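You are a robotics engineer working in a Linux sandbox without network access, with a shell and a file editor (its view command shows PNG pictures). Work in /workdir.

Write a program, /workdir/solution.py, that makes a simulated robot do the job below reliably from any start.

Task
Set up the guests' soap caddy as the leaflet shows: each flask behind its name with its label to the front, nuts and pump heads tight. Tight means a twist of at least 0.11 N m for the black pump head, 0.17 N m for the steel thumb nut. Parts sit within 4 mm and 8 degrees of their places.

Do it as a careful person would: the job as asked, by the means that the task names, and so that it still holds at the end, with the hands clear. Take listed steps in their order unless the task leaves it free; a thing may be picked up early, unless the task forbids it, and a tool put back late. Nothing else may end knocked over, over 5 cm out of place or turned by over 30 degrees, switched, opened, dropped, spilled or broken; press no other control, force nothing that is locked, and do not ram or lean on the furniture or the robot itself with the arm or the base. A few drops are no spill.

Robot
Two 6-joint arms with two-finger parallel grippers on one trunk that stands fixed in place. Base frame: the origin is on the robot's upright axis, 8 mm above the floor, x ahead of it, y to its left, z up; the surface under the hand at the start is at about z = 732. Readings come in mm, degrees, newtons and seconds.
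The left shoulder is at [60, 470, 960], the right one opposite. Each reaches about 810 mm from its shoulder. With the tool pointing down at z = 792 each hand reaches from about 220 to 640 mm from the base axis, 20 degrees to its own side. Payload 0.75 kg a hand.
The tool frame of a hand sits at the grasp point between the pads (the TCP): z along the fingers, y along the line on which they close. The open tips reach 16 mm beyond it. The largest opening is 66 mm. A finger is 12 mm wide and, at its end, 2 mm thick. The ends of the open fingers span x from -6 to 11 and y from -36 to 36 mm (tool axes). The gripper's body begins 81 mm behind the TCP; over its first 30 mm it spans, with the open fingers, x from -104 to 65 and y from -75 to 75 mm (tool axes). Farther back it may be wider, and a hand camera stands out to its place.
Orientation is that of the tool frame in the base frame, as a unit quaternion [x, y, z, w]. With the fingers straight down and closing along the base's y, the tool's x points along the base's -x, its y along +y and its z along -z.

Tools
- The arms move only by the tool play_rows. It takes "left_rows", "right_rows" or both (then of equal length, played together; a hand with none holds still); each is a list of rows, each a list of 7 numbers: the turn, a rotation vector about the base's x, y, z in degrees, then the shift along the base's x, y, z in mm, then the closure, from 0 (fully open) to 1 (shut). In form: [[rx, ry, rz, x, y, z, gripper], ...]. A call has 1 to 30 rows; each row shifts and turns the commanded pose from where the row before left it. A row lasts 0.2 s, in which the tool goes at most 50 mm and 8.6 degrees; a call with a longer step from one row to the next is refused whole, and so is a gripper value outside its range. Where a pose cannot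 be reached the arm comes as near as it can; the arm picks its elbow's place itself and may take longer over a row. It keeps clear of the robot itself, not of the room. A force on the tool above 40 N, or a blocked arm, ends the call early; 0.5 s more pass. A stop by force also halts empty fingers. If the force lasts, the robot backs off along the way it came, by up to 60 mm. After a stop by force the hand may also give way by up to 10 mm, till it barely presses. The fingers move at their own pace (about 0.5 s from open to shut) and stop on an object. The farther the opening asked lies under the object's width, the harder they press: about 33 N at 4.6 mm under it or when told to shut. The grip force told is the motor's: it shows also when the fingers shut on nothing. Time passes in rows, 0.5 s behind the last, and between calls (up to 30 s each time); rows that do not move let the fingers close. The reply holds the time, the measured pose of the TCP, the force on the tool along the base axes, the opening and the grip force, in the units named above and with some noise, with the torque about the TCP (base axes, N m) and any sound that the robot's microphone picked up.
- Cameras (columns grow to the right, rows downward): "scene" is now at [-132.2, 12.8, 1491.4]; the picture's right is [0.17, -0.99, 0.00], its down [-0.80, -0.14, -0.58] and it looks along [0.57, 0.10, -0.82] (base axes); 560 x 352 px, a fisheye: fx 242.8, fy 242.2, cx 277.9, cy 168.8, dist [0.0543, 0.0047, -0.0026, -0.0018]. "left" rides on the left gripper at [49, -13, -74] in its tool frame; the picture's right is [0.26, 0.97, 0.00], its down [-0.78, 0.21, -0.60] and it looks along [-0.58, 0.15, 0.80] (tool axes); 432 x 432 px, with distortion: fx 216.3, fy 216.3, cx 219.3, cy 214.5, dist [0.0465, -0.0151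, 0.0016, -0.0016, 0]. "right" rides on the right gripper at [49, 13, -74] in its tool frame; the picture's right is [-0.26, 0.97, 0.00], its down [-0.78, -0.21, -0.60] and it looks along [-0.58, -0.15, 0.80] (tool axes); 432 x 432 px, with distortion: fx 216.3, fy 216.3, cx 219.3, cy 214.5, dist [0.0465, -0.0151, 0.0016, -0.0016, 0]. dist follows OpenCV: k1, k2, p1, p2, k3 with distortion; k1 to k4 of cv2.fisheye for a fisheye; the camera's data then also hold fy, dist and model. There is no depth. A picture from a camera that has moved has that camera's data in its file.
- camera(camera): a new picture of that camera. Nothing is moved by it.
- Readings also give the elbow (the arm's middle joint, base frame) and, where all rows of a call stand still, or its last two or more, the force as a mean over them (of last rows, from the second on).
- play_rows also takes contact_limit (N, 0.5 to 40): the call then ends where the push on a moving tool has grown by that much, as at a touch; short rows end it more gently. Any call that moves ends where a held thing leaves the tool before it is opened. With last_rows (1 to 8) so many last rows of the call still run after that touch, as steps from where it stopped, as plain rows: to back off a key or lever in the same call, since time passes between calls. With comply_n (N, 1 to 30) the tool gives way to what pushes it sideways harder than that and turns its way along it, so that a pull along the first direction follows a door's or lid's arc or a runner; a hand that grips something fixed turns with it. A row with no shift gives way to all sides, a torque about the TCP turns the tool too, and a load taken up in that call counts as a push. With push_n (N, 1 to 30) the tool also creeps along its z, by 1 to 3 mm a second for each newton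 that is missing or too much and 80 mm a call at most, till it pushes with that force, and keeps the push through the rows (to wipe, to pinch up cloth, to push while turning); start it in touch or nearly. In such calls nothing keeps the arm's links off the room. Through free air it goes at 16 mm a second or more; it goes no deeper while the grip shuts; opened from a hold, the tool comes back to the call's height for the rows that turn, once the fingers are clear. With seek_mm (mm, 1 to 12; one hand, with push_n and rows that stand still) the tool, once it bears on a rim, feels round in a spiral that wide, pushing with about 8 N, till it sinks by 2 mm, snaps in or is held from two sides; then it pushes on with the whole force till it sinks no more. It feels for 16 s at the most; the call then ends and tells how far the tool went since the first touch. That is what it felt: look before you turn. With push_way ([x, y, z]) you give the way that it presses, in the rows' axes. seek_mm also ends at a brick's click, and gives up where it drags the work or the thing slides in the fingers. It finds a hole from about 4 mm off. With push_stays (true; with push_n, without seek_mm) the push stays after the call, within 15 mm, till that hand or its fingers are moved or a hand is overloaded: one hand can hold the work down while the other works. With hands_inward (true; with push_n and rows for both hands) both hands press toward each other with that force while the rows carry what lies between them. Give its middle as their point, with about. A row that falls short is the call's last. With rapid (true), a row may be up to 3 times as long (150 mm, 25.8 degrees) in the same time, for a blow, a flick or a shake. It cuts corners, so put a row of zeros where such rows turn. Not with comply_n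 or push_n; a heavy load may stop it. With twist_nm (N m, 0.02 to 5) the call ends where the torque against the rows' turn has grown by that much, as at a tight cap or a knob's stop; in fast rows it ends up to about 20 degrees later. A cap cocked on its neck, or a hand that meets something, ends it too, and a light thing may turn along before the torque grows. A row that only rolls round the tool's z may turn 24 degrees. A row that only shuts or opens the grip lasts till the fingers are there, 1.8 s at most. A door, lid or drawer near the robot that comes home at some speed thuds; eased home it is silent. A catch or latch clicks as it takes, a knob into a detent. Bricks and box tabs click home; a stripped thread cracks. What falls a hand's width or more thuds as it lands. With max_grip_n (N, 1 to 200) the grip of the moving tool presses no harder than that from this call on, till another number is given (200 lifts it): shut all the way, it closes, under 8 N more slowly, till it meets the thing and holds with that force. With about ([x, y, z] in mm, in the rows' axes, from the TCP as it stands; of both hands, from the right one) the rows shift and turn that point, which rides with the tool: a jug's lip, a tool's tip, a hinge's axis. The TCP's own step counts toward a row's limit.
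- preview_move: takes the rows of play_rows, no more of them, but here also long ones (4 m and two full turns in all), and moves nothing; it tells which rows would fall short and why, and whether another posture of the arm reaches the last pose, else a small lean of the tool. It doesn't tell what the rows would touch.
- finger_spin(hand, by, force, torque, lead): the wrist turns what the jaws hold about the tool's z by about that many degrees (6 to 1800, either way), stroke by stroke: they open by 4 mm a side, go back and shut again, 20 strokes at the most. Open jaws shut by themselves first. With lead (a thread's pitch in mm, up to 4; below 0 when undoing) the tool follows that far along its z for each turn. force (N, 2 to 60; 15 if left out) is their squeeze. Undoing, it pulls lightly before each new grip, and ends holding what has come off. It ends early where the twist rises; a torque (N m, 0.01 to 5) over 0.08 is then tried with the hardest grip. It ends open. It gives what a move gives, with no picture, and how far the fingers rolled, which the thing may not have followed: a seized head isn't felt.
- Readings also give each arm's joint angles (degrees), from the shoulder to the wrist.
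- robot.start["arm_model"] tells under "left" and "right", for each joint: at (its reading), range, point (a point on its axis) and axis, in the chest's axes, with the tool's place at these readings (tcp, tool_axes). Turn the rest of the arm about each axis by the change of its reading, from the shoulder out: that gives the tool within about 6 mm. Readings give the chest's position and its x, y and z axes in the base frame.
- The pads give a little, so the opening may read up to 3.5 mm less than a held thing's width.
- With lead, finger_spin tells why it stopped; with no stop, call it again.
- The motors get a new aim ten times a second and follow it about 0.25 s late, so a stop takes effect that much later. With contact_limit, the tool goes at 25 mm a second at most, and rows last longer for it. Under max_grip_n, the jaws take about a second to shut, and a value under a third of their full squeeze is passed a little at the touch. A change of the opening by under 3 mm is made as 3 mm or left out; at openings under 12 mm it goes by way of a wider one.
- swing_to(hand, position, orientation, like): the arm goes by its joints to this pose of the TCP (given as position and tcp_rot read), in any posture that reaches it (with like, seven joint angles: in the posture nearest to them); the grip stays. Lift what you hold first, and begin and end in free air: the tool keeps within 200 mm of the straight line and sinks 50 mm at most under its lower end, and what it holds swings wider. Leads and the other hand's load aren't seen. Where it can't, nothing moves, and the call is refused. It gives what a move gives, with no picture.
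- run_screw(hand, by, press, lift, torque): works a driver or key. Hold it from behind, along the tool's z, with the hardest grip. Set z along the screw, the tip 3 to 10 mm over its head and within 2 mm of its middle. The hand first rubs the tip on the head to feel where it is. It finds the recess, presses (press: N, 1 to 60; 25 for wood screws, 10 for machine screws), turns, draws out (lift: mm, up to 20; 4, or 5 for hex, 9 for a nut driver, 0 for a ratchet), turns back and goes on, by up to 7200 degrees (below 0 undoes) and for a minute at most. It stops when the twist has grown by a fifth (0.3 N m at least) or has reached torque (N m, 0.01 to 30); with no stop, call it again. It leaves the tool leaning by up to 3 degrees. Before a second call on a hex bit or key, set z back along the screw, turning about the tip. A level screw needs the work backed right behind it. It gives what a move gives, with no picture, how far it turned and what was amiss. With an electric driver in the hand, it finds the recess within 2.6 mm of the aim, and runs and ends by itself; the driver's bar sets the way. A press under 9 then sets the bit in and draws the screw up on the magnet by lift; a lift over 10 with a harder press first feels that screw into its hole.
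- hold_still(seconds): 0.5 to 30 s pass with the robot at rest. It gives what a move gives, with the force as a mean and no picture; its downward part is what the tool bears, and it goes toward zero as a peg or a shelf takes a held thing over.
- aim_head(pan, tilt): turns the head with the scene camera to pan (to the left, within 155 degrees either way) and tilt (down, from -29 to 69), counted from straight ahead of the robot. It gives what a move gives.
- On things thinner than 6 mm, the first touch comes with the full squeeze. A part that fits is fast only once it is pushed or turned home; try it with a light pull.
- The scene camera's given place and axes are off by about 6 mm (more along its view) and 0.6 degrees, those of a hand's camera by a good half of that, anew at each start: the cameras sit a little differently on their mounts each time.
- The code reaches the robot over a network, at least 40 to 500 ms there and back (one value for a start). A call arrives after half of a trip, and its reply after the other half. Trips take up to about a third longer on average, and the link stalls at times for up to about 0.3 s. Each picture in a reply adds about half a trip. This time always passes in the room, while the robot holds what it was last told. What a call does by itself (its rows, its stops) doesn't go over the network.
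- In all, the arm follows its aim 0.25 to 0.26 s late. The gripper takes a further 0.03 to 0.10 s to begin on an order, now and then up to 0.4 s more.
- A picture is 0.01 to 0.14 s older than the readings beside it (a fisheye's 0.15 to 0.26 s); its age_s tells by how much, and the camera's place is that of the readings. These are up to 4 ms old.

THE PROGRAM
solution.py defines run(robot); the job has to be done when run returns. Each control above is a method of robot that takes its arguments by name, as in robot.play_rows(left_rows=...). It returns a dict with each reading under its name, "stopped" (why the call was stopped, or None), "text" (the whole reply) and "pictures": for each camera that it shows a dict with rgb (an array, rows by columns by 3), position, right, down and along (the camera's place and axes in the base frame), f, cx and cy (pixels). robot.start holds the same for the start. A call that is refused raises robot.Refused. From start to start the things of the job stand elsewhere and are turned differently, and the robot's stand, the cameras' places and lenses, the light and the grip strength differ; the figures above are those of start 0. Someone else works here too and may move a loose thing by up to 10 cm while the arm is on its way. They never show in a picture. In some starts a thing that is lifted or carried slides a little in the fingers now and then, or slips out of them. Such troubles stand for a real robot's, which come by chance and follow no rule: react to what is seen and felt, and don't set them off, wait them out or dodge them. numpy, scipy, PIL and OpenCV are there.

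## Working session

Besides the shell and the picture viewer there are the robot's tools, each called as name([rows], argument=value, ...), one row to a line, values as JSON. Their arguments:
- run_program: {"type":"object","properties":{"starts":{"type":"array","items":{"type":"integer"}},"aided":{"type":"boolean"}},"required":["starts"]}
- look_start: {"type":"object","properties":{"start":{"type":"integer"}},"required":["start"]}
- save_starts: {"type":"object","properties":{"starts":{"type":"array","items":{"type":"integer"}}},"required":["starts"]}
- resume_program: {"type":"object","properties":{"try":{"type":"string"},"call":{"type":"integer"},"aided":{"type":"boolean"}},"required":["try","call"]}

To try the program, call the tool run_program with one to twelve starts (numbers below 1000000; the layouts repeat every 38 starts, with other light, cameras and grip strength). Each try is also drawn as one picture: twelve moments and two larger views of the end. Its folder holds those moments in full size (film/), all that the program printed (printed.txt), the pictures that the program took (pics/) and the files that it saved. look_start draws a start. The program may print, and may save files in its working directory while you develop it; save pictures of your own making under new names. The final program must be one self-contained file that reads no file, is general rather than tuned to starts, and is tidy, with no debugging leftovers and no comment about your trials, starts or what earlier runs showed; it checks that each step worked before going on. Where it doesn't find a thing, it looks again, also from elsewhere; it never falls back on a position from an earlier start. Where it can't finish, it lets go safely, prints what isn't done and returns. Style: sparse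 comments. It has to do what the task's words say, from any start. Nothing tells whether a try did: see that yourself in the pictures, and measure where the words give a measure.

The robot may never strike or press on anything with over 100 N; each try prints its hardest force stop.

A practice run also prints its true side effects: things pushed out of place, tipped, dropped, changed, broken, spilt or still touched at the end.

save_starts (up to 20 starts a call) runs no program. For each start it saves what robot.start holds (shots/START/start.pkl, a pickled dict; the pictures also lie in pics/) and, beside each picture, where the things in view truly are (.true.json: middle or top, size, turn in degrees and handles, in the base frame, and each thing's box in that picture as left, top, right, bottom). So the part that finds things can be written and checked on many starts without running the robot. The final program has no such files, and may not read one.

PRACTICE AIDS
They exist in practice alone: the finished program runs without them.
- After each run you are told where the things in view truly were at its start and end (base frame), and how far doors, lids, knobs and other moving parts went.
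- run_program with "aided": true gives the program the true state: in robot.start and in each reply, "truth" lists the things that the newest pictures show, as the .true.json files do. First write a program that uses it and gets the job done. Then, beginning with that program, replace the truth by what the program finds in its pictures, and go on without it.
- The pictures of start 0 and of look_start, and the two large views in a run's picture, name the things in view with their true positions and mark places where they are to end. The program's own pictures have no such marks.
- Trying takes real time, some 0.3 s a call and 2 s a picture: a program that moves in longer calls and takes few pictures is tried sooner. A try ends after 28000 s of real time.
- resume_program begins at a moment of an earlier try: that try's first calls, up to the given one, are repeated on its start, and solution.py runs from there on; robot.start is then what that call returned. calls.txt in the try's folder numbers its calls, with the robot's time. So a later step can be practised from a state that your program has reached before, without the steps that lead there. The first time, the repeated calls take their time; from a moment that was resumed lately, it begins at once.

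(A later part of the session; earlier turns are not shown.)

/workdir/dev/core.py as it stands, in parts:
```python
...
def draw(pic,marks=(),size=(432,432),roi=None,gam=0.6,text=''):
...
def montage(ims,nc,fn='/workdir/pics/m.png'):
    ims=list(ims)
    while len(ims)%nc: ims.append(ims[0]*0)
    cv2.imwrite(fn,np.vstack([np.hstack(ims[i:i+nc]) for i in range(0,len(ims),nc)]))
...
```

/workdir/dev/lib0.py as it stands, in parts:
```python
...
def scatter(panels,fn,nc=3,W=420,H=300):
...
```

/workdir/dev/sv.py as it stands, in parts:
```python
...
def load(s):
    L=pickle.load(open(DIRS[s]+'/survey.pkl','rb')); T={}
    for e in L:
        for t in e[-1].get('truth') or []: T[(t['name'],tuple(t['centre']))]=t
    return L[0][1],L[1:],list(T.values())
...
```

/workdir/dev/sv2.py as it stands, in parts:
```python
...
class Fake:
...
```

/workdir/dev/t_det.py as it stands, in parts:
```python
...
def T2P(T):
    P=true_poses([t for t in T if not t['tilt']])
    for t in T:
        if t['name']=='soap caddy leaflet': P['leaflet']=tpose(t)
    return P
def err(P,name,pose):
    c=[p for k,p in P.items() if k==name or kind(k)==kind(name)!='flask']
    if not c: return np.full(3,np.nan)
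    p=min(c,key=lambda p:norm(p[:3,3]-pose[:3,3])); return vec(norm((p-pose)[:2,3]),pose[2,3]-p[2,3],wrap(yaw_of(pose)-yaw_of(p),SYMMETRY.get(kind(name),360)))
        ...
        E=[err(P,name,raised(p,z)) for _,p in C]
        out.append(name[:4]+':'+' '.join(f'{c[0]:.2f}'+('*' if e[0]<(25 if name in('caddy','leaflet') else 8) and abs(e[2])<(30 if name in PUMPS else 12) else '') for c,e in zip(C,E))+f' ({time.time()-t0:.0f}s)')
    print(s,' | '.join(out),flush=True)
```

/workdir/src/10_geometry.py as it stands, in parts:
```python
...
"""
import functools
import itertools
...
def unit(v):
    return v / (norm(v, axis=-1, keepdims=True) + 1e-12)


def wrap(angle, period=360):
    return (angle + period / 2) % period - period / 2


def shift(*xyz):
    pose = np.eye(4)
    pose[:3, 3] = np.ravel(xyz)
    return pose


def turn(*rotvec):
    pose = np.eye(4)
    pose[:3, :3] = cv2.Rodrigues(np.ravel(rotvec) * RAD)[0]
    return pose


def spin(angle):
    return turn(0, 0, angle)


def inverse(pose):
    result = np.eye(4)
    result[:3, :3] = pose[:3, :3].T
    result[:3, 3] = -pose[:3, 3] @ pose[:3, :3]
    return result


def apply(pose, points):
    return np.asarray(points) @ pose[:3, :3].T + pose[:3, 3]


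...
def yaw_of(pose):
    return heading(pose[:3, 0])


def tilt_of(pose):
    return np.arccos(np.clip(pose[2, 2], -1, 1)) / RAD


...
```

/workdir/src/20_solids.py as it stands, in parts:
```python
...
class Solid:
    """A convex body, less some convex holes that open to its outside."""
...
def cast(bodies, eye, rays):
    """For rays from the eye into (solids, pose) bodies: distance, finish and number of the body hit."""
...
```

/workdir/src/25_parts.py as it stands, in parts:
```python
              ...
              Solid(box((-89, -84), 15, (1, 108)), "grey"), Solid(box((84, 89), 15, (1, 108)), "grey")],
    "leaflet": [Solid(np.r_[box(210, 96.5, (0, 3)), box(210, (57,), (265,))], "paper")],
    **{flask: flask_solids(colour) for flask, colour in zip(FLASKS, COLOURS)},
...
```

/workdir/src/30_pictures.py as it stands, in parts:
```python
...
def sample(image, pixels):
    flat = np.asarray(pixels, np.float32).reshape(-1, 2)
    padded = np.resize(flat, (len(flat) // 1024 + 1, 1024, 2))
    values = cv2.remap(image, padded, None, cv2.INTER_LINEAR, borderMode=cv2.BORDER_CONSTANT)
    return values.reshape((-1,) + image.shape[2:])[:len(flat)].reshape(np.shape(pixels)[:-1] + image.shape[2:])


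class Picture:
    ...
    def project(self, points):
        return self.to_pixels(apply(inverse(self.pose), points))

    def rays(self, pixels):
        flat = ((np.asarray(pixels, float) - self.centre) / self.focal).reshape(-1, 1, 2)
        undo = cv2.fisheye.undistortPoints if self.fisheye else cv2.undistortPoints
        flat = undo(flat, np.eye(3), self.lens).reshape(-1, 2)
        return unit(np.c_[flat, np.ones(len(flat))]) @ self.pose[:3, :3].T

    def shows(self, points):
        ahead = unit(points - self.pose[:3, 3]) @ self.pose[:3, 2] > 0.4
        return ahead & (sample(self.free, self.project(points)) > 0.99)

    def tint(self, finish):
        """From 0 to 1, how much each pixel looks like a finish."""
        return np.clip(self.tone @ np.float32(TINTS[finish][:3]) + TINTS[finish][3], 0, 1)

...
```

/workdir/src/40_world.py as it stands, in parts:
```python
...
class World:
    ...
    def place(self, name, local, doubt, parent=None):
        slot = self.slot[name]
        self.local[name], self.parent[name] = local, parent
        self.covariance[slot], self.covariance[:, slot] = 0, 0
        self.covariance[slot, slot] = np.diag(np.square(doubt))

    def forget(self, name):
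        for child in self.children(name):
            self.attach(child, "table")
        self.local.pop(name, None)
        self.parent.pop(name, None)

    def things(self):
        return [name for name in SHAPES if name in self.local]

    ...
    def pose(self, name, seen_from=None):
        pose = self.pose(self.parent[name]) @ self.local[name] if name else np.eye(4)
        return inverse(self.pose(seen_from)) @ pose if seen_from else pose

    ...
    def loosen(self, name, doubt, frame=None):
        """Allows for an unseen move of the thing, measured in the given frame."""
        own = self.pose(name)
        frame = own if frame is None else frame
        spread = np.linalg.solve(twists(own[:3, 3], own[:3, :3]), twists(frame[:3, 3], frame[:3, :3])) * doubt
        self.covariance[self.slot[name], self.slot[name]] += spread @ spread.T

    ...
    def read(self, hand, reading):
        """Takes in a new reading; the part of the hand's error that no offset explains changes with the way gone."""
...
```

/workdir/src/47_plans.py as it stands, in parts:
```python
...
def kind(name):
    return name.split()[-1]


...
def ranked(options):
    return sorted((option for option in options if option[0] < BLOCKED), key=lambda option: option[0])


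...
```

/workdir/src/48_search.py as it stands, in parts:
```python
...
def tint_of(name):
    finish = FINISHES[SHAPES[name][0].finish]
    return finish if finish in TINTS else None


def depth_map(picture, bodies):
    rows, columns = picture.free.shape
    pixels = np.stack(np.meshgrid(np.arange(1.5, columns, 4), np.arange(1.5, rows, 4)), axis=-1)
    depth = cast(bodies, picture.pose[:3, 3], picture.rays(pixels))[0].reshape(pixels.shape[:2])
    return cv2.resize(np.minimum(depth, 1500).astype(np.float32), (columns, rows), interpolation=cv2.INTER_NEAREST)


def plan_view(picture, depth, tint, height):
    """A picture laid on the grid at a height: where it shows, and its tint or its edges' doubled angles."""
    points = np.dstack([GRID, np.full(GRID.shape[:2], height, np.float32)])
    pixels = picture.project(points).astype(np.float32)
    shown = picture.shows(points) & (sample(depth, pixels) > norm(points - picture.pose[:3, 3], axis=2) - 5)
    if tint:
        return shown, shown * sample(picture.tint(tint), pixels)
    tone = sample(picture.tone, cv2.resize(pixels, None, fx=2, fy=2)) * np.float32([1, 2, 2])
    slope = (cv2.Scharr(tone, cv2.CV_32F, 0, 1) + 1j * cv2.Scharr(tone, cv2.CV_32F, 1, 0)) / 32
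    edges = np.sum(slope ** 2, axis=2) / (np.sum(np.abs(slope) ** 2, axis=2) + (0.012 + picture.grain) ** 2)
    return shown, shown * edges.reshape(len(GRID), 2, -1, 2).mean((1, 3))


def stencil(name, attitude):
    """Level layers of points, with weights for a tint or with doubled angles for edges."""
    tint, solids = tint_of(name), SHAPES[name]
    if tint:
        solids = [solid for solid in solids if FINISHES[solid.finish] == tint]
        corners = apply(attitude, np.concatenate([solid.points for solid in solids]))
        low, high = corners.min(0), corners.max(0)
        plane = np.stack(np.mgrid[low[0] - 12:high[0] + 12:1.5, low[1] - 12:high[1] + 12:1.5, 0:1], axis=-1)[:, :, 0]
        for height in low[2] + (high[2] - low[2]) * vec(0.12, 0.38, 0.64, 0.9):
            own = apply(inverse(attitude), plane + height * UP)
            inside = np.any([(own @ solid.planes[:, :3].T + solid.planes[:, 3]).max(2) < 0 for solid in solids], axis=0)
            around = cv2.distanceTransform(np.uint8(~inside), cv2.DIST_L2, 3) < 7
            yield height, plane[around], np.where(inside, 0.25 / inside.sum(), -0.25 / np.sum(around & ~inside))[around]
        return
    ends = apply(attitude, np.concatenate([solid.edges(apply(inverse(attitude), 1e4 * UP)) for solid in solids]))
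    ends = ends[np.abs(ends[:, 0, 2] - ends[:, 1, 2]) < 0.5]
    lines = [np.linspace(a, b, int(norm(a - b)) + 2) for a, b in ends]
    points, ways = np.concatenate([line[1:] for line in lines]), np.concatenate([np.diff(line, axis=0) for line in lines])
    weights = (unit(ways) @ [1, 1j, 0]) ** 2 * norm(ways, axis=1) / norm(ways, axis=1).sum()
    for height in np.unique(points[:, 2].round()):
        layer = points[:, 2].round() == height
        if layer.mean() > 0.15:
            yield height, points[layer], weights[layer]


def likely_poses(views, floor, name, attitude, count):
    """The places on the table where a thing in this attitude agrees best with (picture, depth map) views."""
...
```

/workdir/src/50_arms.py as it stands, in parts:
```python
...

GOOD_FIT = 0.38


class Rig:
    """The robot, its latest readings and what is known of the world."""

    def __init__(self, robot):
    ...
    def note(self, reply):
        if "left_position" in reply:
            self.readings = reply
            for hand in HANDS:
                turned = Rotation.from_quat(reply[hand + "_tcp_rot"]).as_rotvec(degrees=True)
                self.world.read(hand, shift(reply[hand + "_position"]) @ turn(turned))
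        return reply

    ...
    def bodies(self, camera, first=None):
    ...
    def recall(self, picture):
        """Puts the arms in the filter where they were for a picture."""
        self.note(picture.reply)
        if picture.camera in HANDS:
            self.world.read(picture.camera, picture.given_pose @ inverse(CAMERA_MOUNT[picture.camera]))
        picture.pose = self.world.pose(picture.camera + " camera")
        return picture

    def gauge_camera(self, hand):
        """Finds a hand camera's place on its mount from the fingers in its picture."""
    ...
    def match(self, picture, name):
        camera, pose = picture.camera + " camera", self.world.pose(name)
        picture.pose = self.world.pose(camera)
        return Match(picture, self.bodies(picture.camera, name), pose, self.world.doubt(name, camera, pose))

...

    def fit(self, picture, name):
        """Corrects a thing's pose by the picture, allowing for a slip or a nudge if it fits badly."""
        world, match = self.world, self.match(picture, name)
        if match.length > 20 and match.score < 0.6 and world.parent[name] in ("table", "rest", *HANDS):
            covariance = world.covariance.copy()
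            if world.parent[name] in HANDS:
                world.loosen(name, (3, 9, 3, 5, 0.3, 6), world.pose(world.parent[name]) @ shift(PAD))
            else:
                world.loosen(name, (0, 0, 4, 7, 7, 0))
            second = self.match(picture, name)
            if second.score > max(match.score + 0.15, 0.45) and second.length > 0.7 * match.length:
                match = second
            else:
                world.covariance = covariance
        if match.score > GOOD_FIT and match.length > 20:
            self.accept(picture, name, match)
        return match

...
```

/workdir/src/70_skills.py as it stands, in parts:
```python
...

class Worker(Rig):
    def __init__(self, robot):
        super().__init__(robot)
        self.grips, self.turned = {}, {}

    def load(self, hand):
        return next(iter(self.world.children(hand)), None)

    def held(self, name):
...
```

View /workdir/pics/m.png

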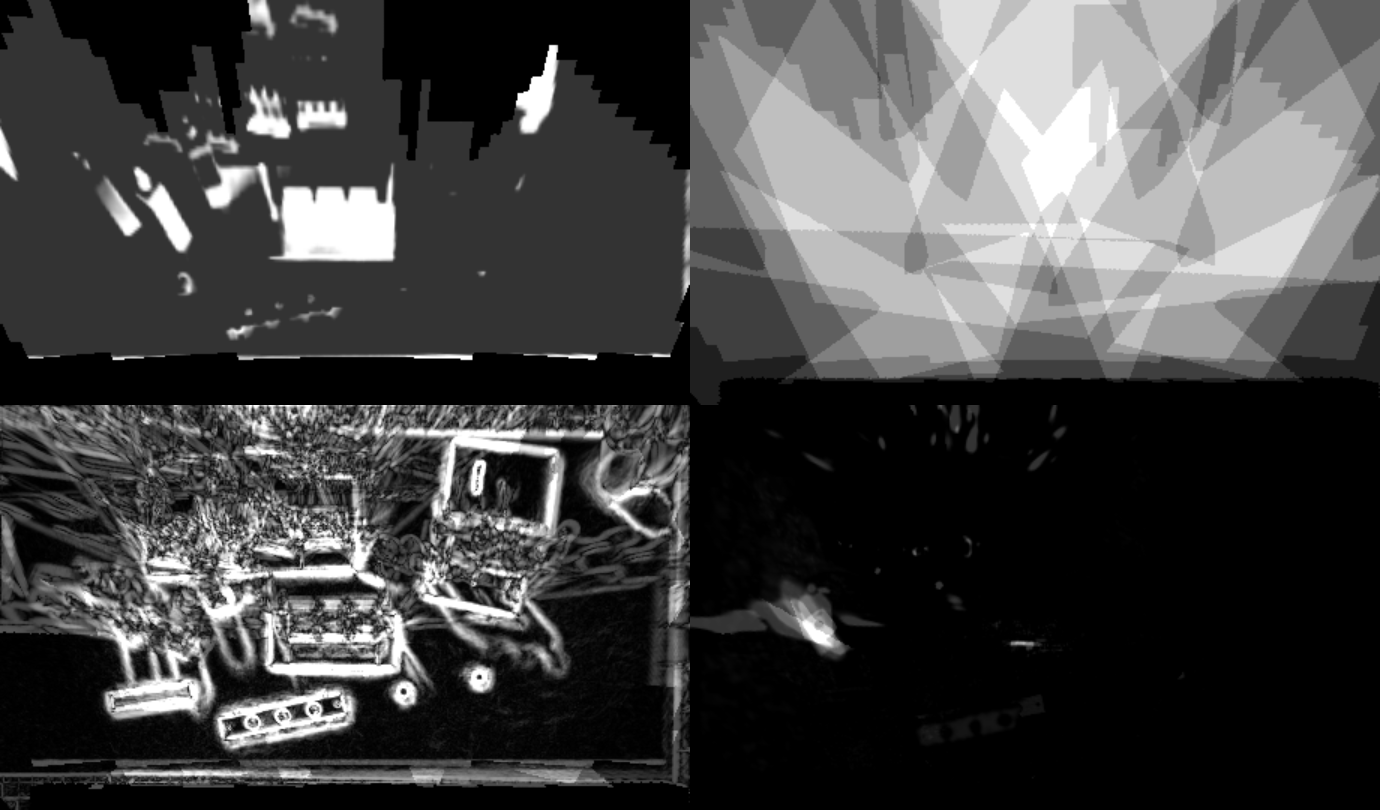

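```bash
cd /workdir; cat > dev/ed.py <<'E'
def sub(f,a,b):
    import glob
    f=glob.glob('/workdir/src/'+f+'*')[0] if '/' not in f else '/workdir/'+f
    s=open(f).read(); assert s.count(a)==1,(f,s.count(a),a[:60]); open(f,'w').write(s.replace(a,b))
def swap(f,a,b,new):
    """replace from a up to (not including) b"""
    import glob
    f=glob.glob('/workdir/src/'+f+'*')[0] if '/' not in f else '/workdir/'+f
    s=open(f).read(); i=s.index(a); j=s.index(b,i+1) if b else len(s); open(f,'w').write(s[:i]+new+s[j:])
E
cd dev; python3 - <<'E'
from ed import *
sub('48','weights = (unit(ways) @ [1, 1j, 0]) ** 2','weights = (unit(ways) @ [1j, -1, 0]) ** 2')
swap('48','        for height in low[2]','        return\n','''        planes = [plane + height * UP for height in low[2] + (high[2] - low[2]) * vec(0.12, 0.38, 0.64, 0.9)]
        own = apply(inverse(attitude), planes)
        inside = np.any([(own @ solid.planes[:, :3].T + solid.planes[:, 3]).max(3) < 0 for solid in solids], axis=0)
        for plane, section in zip(planes, inside):
            ring = (cv2.distanceTransform(np.uint8(~section), cv2.DIST_L2, 3) < 7) & ~section
            weights = (section - 0.5 * ring * section.sum() / ring.sum()) / inside.sum()
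            yield plane[0, 0, 2], plane[section | ring], weights[section | ring]
''')
swap('dev/t_det.py',"        out.append(name[:4]","    print(s,","""        ok=[e[0]<(25 if name in('caddy','leaflet') else 8) and abs(e[2])<(30 if name in PUMPS+FLASKS else 12) for e in E]
        k=int(np.argmax(ok)); bad=[c[0] for c,e in zip(C,E) if e[0]>30]+[0]
        out.append(name[:3]+name[-1]+(f' #{k} {C[k][0]:.1f}/{bad[0]:.1f} e{E[k][0]:.0f},{E[k][2]:.0f}' if any(ok) else f' MISS {E[0][0]:.0f},{E[0][2]:.0f}'))
""")
E
cat > par.sh <<'E'
#!/bin/bash
# par.sh script "expr-of-starts" args
s=$1; L=$2; shift; shift
timeout 560 python3 /workdir/dev/$s "($L)[0::2]" "$@" > /workdir/dev/o1.txt 2>&1 &
timeout 560 python3 /workdir/dev/$s "($L)[1::2]" "$@" > /workdir/dev/o2.txt 2>&1
wait; cat /workdir/dev/o1.txt /workdir/dev/o2.txt
E
chmod +x par.sh; A="[('caddy',0),('leaflet',0),('pink flask',0),('dish',0),('plate',14),('stand',0),('first nut',0),('first pump',114)]"
./par.sh t_det.py "list(DIRS)[1::3]" "$A"
```

```text
381 cady #0 0.6/0.5 e11,-1 | leat #0 2.7/1.2 e1,1 | pink #0 2.8/0.0 e3,-1 | dish #0 3.5/2.1 e1,1 | plae #0 1.7/1.0 e2,0 | stad #0 1.4/0.7 e1,-1 | firt #0 2.6/1.4 e2,0 | firp #1 3.1/0.0 e3,-8
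387 cady #0 0.6/0.5 e22,2 | leat #0 1.3/1.1 e6,1 | pink #0 1.7/0.0 e3,1 | dish #0 3.0/1.9 e2,2 | plae #0 2.4/0.8 e0,-0 | stad #0 1.4/0.9 e3,-2 | firt #0 2.0/1.7 e2,0 | firp MISS 425,-139
395 cady #0 0.6/0.5 e15,-0 | leat #3 1.0/1.4 e9,-2 | pink #0 2.8/0.0 e1,-3 | dish #0 3.6/1.9 e1,-1 | plae #0 2.7/0.8 e0,1 | stad #0 1.3/0.9 e3,-1 | firt #0 2.5/1.8 e0,0 | firp #0 2.6/0.0 e4,0
411 cady #0 0.5/0.5 e22,2 | leat #0 1.6/1.0 e6,-1 | pink #0 2.7/0.0 e4,10 | dish #0 3.3/1.7 e0,-1 | plae #0 1.6/1.0 e2,-0 | stad #0 1.2/0.8 e1,2 | firt #0 2.4/1.2 e2,0 | firp #0 2.9/0.0 e2,6
384 cady #0 0.5/0.5 e20,-0 | leat #0 1.8/1.1 e4,-2 | pink MISS 15,-5 | dish #0 2.9/2.0 e1,0 | plae #0 1.3/0.7 e2,1 | stad #0 1.4/0.9 e1,1 | firt #0 2.5/0.9 e1,0 | firp #0 2.9/0.0 e1,5
390 cady #0 0.5/0.0 e3,-1 | leat #0 1.7/1.0 e4,1 | pink #0 2.7/0.0 e8,-11 | dish #0 3.6/2.2 e2,-1 | plae #0 2.2/0.9 e0,0 | stad #0 1.6/1.1 e1,1 | firt #0 2.9/1.8 e1,0 | firp #0 2.9/0.0 e2,-6
406 cady #0 0.5/0.5 e13,-0 | leat MISS nan,nan | pink #0 3.1/0.0 e2,-3 | dish #0 3.6/1.9 e1,0 | plae #0 2.3/0.9 e1,-1 | stad #0 1.5/0.8 e1,-1 | firt #0 2.3/1.5 e1,0 | firp #0 3.2/0.0 e4,-6
415 cady #0 0.5/0.0 e9,1 | leat #0 2.0/1.3 e2,-1 | pink #0 3.5/0.0 e1,-2 | dish #0 4.0/2.4 e3,1 | plae #0 3.3/1.0 e1,-0 | stad #0 1.5/1.1 e1,2 | firt #0 3.2/2.4 e1,0 | firp MISS 536,-80
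```

```bash
cd /workdir/dev; python3 - <<'E'
from ed import *
swap('48','def depth_map','def plan_view','''def depth_map(picture, bodies, tint):
    """How far one sees past the known bodies; not at all where they have the tint that is sought."""
    rows, columns = picture.free.shape
    pixels = np.stack(np.meshgrid(np.arange(1.5, columns, 4), np.arange(1.5, rows, 4)), axis=-1)
    depth, finish, _ = cast(bodies, picture.pose[:3, 3], picture.rays(pixels))
    depth[np.array([name.split()[0] == tint for name in FINISHES])[finish]] = 0
    depth = np.minimum(depth, 2000).astype(np.float32).reshape(pixels.shape[:2])
    return cv2.resize(cv2.erode(depth, np.ones((3, 3))), (columns, rows), interpolation=cv2.INTER_NEAREST)


''')
E
cat > ../src/60_finder.py <<'E'
# ---------------------------------------------------------------- finding the things

def attitudes(name):
    """How a thing may rest over the table, the likelier ways first."""
    if name in PUMPS:
        return [[shift(0, 0, STAND_TOP)], [shift(0, 0, 19) @ turn(0, 95, 0) @ spin(roll) for roll in (0, 90, 180)]]
    if name in FLASKS:
        return [[np.eye(4)], [shift(0, 0, 22.5) @ turn(0, 90, 0)]]
    return [[shift(0, 0, REST_TOP)]] * (name == "plate") + [[np.eye(4)]]


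class Finder(Rig):
    def weigh(self, pictures, name):
        """Fits a thing to earlier pictures, the most telling first, and tells how strongly they bear it out."""
        first = [self.match(self.recall(picture), name) for picture in pictures]
        order = ranked((-support(match), picture) for match, picture in zip(first, pictures) if match.length > 20)
        matches = [self.fit(self.recall(picture), name, False) for _, picture in order]
        self.note(pictures[-1].reply)
        self.log = matches
        return sum(map(support, matches)) / (sum(match.length ** 0.5 for match in matches) + 8)

    def choose(self, pictures, name, guesses):
        """Settles on the (holder, pose, doubt) that the pictures bear out best, if they bear one out."""
        world, results = self.world, []
        world.forget(name)
        before = world.state()
        for holder, local, doubt in guesses:
            world.place(name, local, np.zeros(6), holder)
            world.loosen(name, doubt, shift(world.pose(name)[:3, 3]))
            results.append((self.weigh(pictures, name), world.state()))
            self.tried(name, results[-1][0])
            world.restore(before)
        best, state = max(results, key=lambda result: result[0])
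        if best > 0.1:
            world.restore(state)
        return best > 0.1

    def search(self, pictures, name, among=None, doubt=(0, 0, 3, 5, 5, 0.1)):
        world = self.world
        world.forget(name)
        views = [(picture, depth_map(picture, self.bodies(picture.camera), tint_of(name)))
                 for picture in map(self.recall, among or pictures)]
        for group in attitudes(name):
            spread = (doubt if tilt_of(group[0]) < 5 else (8, 8, 8, 5, 5, 4)) + 7 * vec(0, 0, name in FLASKS + PUMPS, 0, 0, 0)
            found = [k for attitude in group for k in likely_poses(views, world.pose("table")[2, 3], name, attitude, 3)]
            top = max(score for score, _ in found)
            if self.choose(pictures, name, [("table", local, spread) for score, local in found if score >= min(0.75 * top, top)]):
                return True
        return False
E
python3 - <<'E'
from ed import *
sub('40','''    def things(self):''','''    def state(self):
        return copy.deepcopy(vars(self))

    def restore(self, state):
        vars(self).update(copy.deepcopy(state))

    def things(self):''')
sub('10','import functools','import copy\nimport functools')
sub('50','''GOOD_FIT = 0.38
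''','''GOOD_FIT = 0.38


def support(match):
    return (match.score - GOOD_FIT) * match.length ** 0.5
''')
sub('50','def fit(self, picture, name):','def fit(self, picture, name, lenient=True):')
sub('50','if match.length > 20 and match.score < 0.6 and','if lenient and match.length > 20 and match.score < 0.6 and')
sub('70','class Worker(Rig)','class Worker(Finder)')
E
cat > t_find.py <<'E'
from t_det import *
class F(Worker):
    def tried(self,name,v):
        e=err(self.P,name,self.world.pose(name)); self.out.append((v,e))
def setup(s,skip=('v1',),cls=F):
    st,L,T=load(s); f=Fake(st); rig=cls(f); rig.P=T2P(T); pics=[]; rig.T=T
    for tag,c,r in L:
        f.next=r
        if tag=='v0': rig.gauge_camera(c)
        if tag not in skip: pics.append(rig.picture(c))
    return rig,pics
if __name__=='__main__':
  for s in eval(sys.argv[1]):
    rig,pics=setup(s); w=rig.world; out=[]; t0=time.time()
    for name in ['caddy',*FLASKS,'plate','dish','leaflet','stand',*PUMPS,*NUTS]:
        rig.out=[]
        ok=rig.search(pics,name,pics[:1],(0,0,4,25,15,.1)) if name=='caddy' else rig.search(pics,name)
        if name=='caddy' and ok: pass
        v,e=max(rig.out,key=lambda k:k[0]); others=[k[0] for k in rig.out if abs(k[1][0]-e[0])>10 or abs(k[1][2]-e[2])>15]
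        if ok:
            e=err(rig.P,name,rig.P['caddy']@w.pose(name,'caddy')) if name!='caddy' else e
        out.append(f'{name[:2] if name in FLASKS else kind(name)[:2]} {v*100:.0f}'+(f'/{max(others)*100:.0f}' if others else '')+('' if ok else ' NO')+(f' e{e[0]:.0f},{e[2]:.0f}' if e[0]>(14 if name=='caddy' else 5) or abs(e[2])>5 else ''))
    print(s,'|'.join(out),f'{time.time()-t0:.0f}s',flush=True)
    pickle.dump(w.state(),open(DIRS[s]+'/found.pkl','wb'))
E
./par.sh t_find.py "list(DIRS)[1::3]"
```

```text
381 ca 21/-4|te 27|pi 32/9|or 31|pl 36|di 41|le 34|st 29|pu 28/26|pu 26/15|pu 26/18|nu 34|nu 33 41s
387 ca 22/-3|te 11 e4,-18|pi 15|or 29|pl 40|di 33|le 26/10|st 32|pu 21/16|pu -10/-14 NO e240,-12|pu -12/-12 NO e244,-40|nu 34|nu 31 75s
395 ca 19/-8|te 18|pi 25 e7,-1|or 28/5|pl 40|di 36|le 2/-3 NO e905,-179|st 28|pu 25/23|pu -10/-11 NO e296,-57|pu -10/-11 NO e296,-57|nu 32|nu 32 73s
411 ca 19/-6|te 16|pi 24|or 24|pl 38|di 37|le 28|st 31|pu 32/24|pu 34/24|pu -11/-12 NO e260,163|nu 33|nu 31 61s
384 ca 22/-5|te 16|pi 18|or 32/11|pl 38|di 38|le 30|st 29|pu 28/20|pu 20/16|pu -13/-13 NO e387,-113|nu 32|nu 31 57s
390 ca 22/-3|te 23 e6,3|pi 27 e7,1|or 31|pl 40|di 35|le 27|st 29|pu 28/23|pu 31/24|pu 32/17|nu 35|nu 34 50s
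406 ca 20/-5|te 24 e5,3|pi 23|or 24 e5,3|pl 39|di 38|le 32|st 29|pu 31/16|pu 25/17|pu 20/13|nu 34|nu 31 51s
415 ca 21/-4|te 15/2|pi 27 e6,2|or 30 e5,-0|pl 41|di 40|le 33 e6,-0|st 35|pu -12/-12 NO e339,-127|pu -6/-12 NO e344,9|pu -6/-12 NO e344,9|nu 32|nu 31 82s
```

```bash
cd /workdir/dev; python3 - <<'E'
from ed import *
sub('25','''[Solid(np.r_[box(210, 96.5, (0, 3)), box(210, (57,), (265,))], "paper")],''','''[Solid(np.r_[box(210, (-96.5, -93), (3,)), box(210, (57, 60), (265,))], "paper"),
                Solid(np.r_[box(200, (-90, 96.5), (0,)), box(200, (55,), (250,))], "grey", drawn=False)],''')
sub('48','1e4 * UP)) for solid in solids]))','1e4 * UP)) for solid in solids if solid.drawn]))')
E
cat > t_pv2.py <<'E'
from t_find import *
ims=[]
for s in eval(sys.argv[1]):
    rig,pics=setup(s); w=rig.world; w.restore(pickle.load(open(DIRS[s]+'/found.pkl','rb')))
    for p in PUMPS: w.forget(p)
    V=[(p,depth_map(p,rig.bodies(p.camera),'black')) for p in map(rig.recall,pics)]; z=w.pose('table')[2,3]
    def im(a): return cv2.resize(np.clip(a*255,0,255).astype(np.uint8)[::-1,::-1],None,fx=1.3,fy=1.3)
    for h in(125,20):
        sh,cue=(sum(k) for k in zip(*[plan_view(*v,'black',z+h) for v in V])); ims+=[im(cue/5)]
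montage(ims,2)
E
python3 t_pv2.py "[415,395,387]"
```

```text
(no output)
```

View /workdir/pics/m.png

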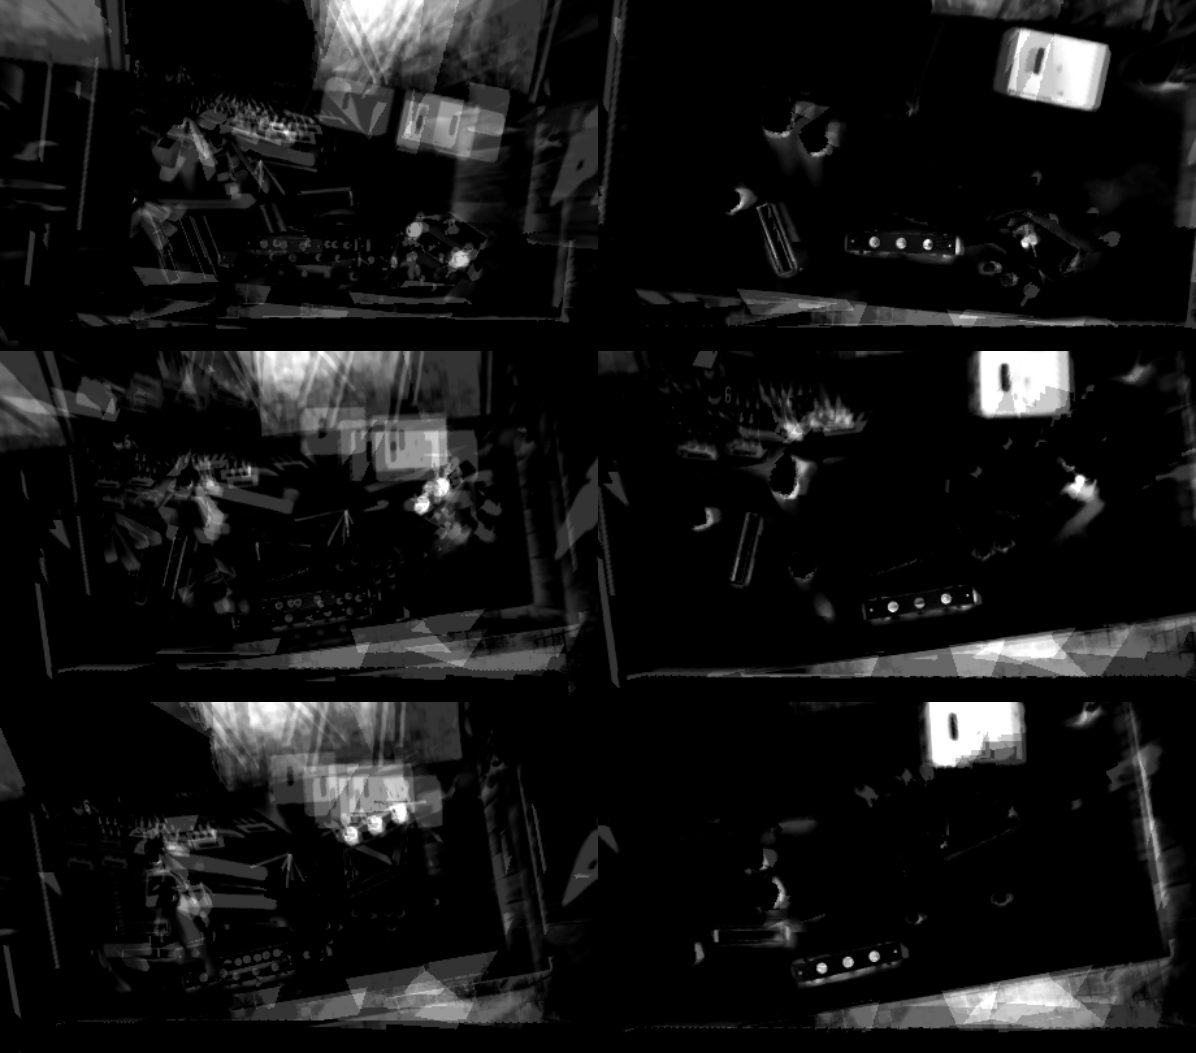

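```bash
cd /workdir/dev; cat > t_ly.py <<'E'
from t_find import *
ims=[]
for s in [386,395,397,412,415,417]:
    rig,pics=setup(s,()); Q=pickle.load(open(DIRS[s]+'/poses.pkl','rb')); t=[t for t in rig.T if t['tilt'] and 'pump' in t['name']][0]
    print(s,t['tilt'],apply(inverse(rig.P['stand']),t['centre']),wrap(t['yaw']-yaw_of(rig.P['stand'])))
    for i in(7,8,9,10,11,12):
        p=pics[i]; p.pose=Q[i]; c=p.project(np.array(t['centre'])); ims.append(draw(p,size=(230,230),roi=np.array([c-55,c+55]),text=f'{s} {i}'))
montage(ims,6)
E
python3 t_ly.py
```

```text
386 99 [ 87.1 -17.3  20. ] -29.0
395 99 [ 64.4 -21.8  24. ] -125.0
397 99 [ 69.6 -35.2  26. ] -152.0
412 90 [ 84.5 -24.   13. ] -2.0
415 99 [  3.2 -32.5  26. ] -164.0
417 102 [ 15.2 -35.8  23. ] -83.0
```

View /workdir/pics/m.png

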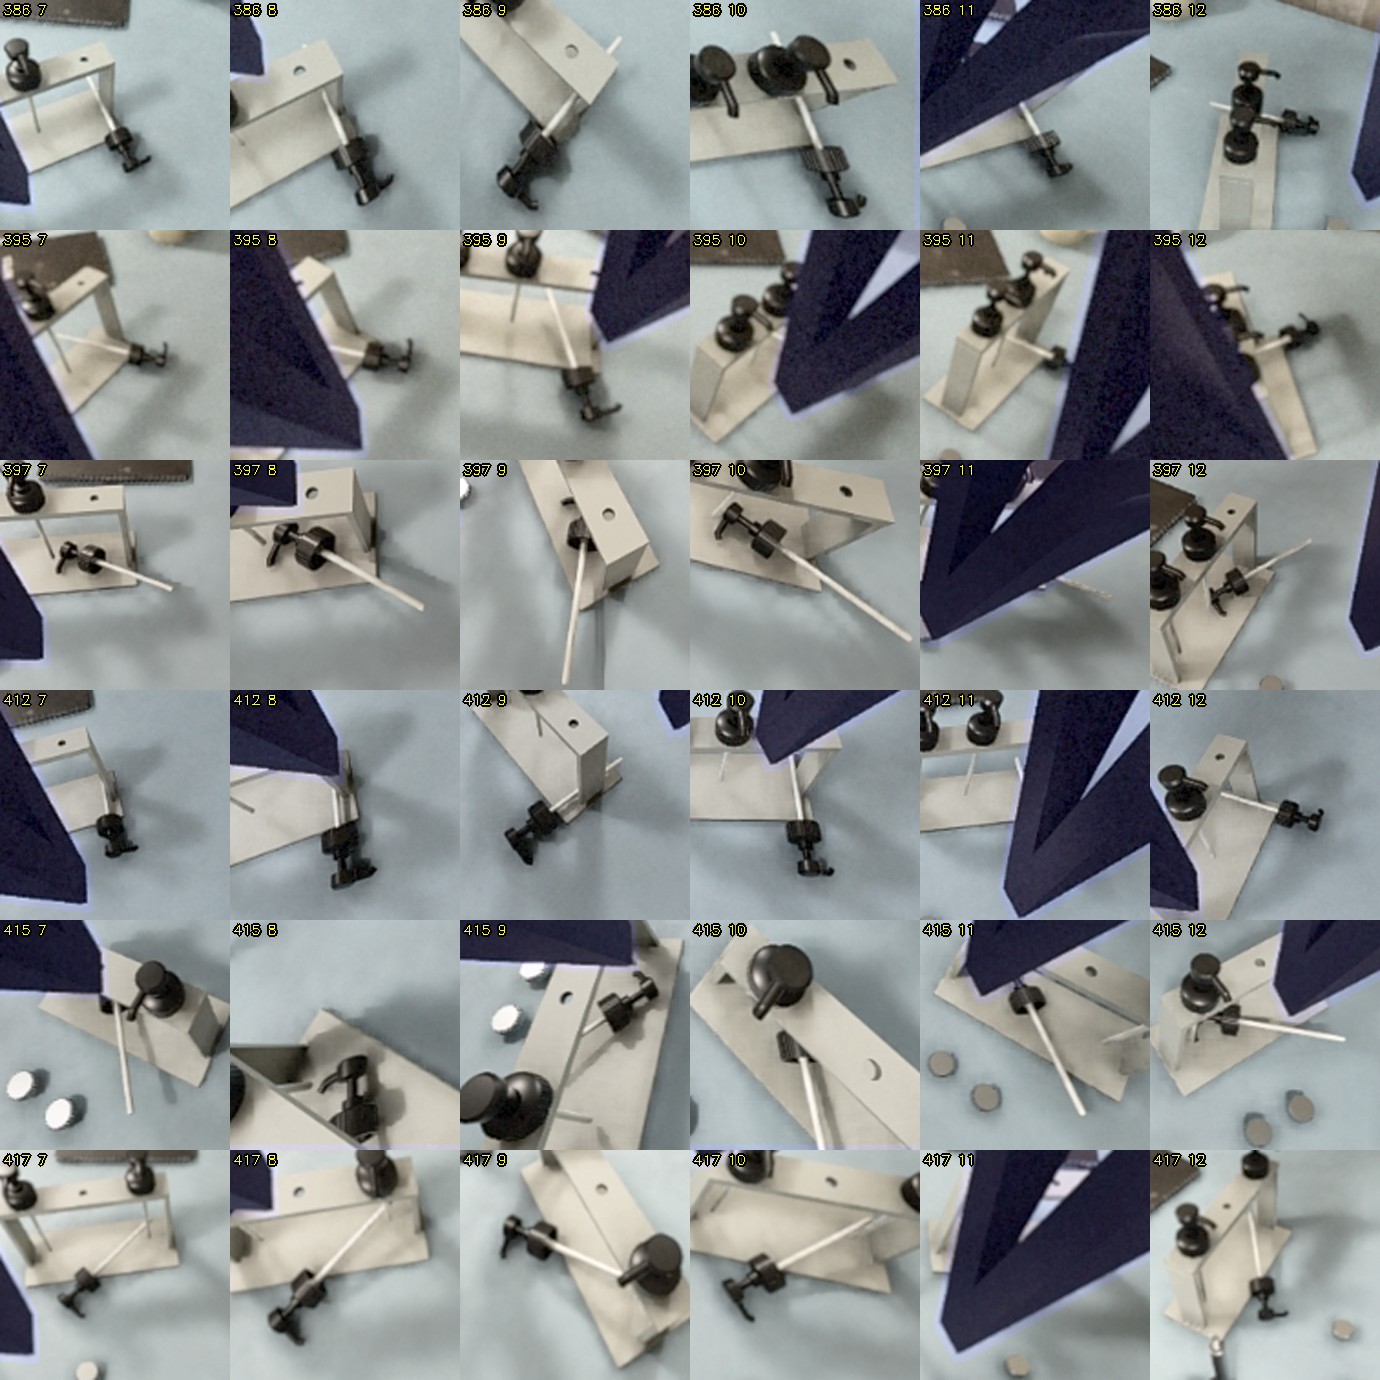

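```bash
cd /workdir/dev; cat > t_lab.py <<'E'
from t_find import *
D=[]
G=np.stack(np.meshgrid(np.linspace(-11,11,5),-22.6,np.linspace(52,92,7)),-1).reshape(-1,3)
for s in DIRS:
    rig,pics=setup(s,()); Q=pickle.load(open(DIRS[s]+'/poses.pkl','rb')); P=rig.P
    B=[(SHAPES[k],p) for k,p in P.items()]
    for p,q in zip(pics,Q):
        p.pose=q; eye=q[:3,3]
        for f,c in zip(FLASKS,COLOURS):
            t=p.tint(c)
            for k in range(4):
                F=P[f]@spin(90*k); pts=apply(F,G); r=unit(pts-eye); cos=(r@F[:3,1]).mean()
                if cos<.05: continue
                ok=p.shows(pts)&(cast(B,eye,r)[0]>norm(pts-eye,axis=1)-3)
                if ok.mean()<.4: continue
                D.append((s,COLOURS.index(c),k,cos,35*cos*p.focal[0]/norm(pts[0]-eye),sample(t,p.project(pts[ok])).mean()))
D=np.array(D)
scatter([(f'{COLOURS[c]} {n}',[(D[m,j],D[m,5]) for m in((D[:,1]==c)&(D[:,2]>0),(D[:,1]==c)&(D[:,2]==0))]) for j,n in((3,'cos'),(4,'px')) for c in range(3)],'/workdir/pics/m.png')
E
python3 t_lab.py
```

```text
(no output)
```

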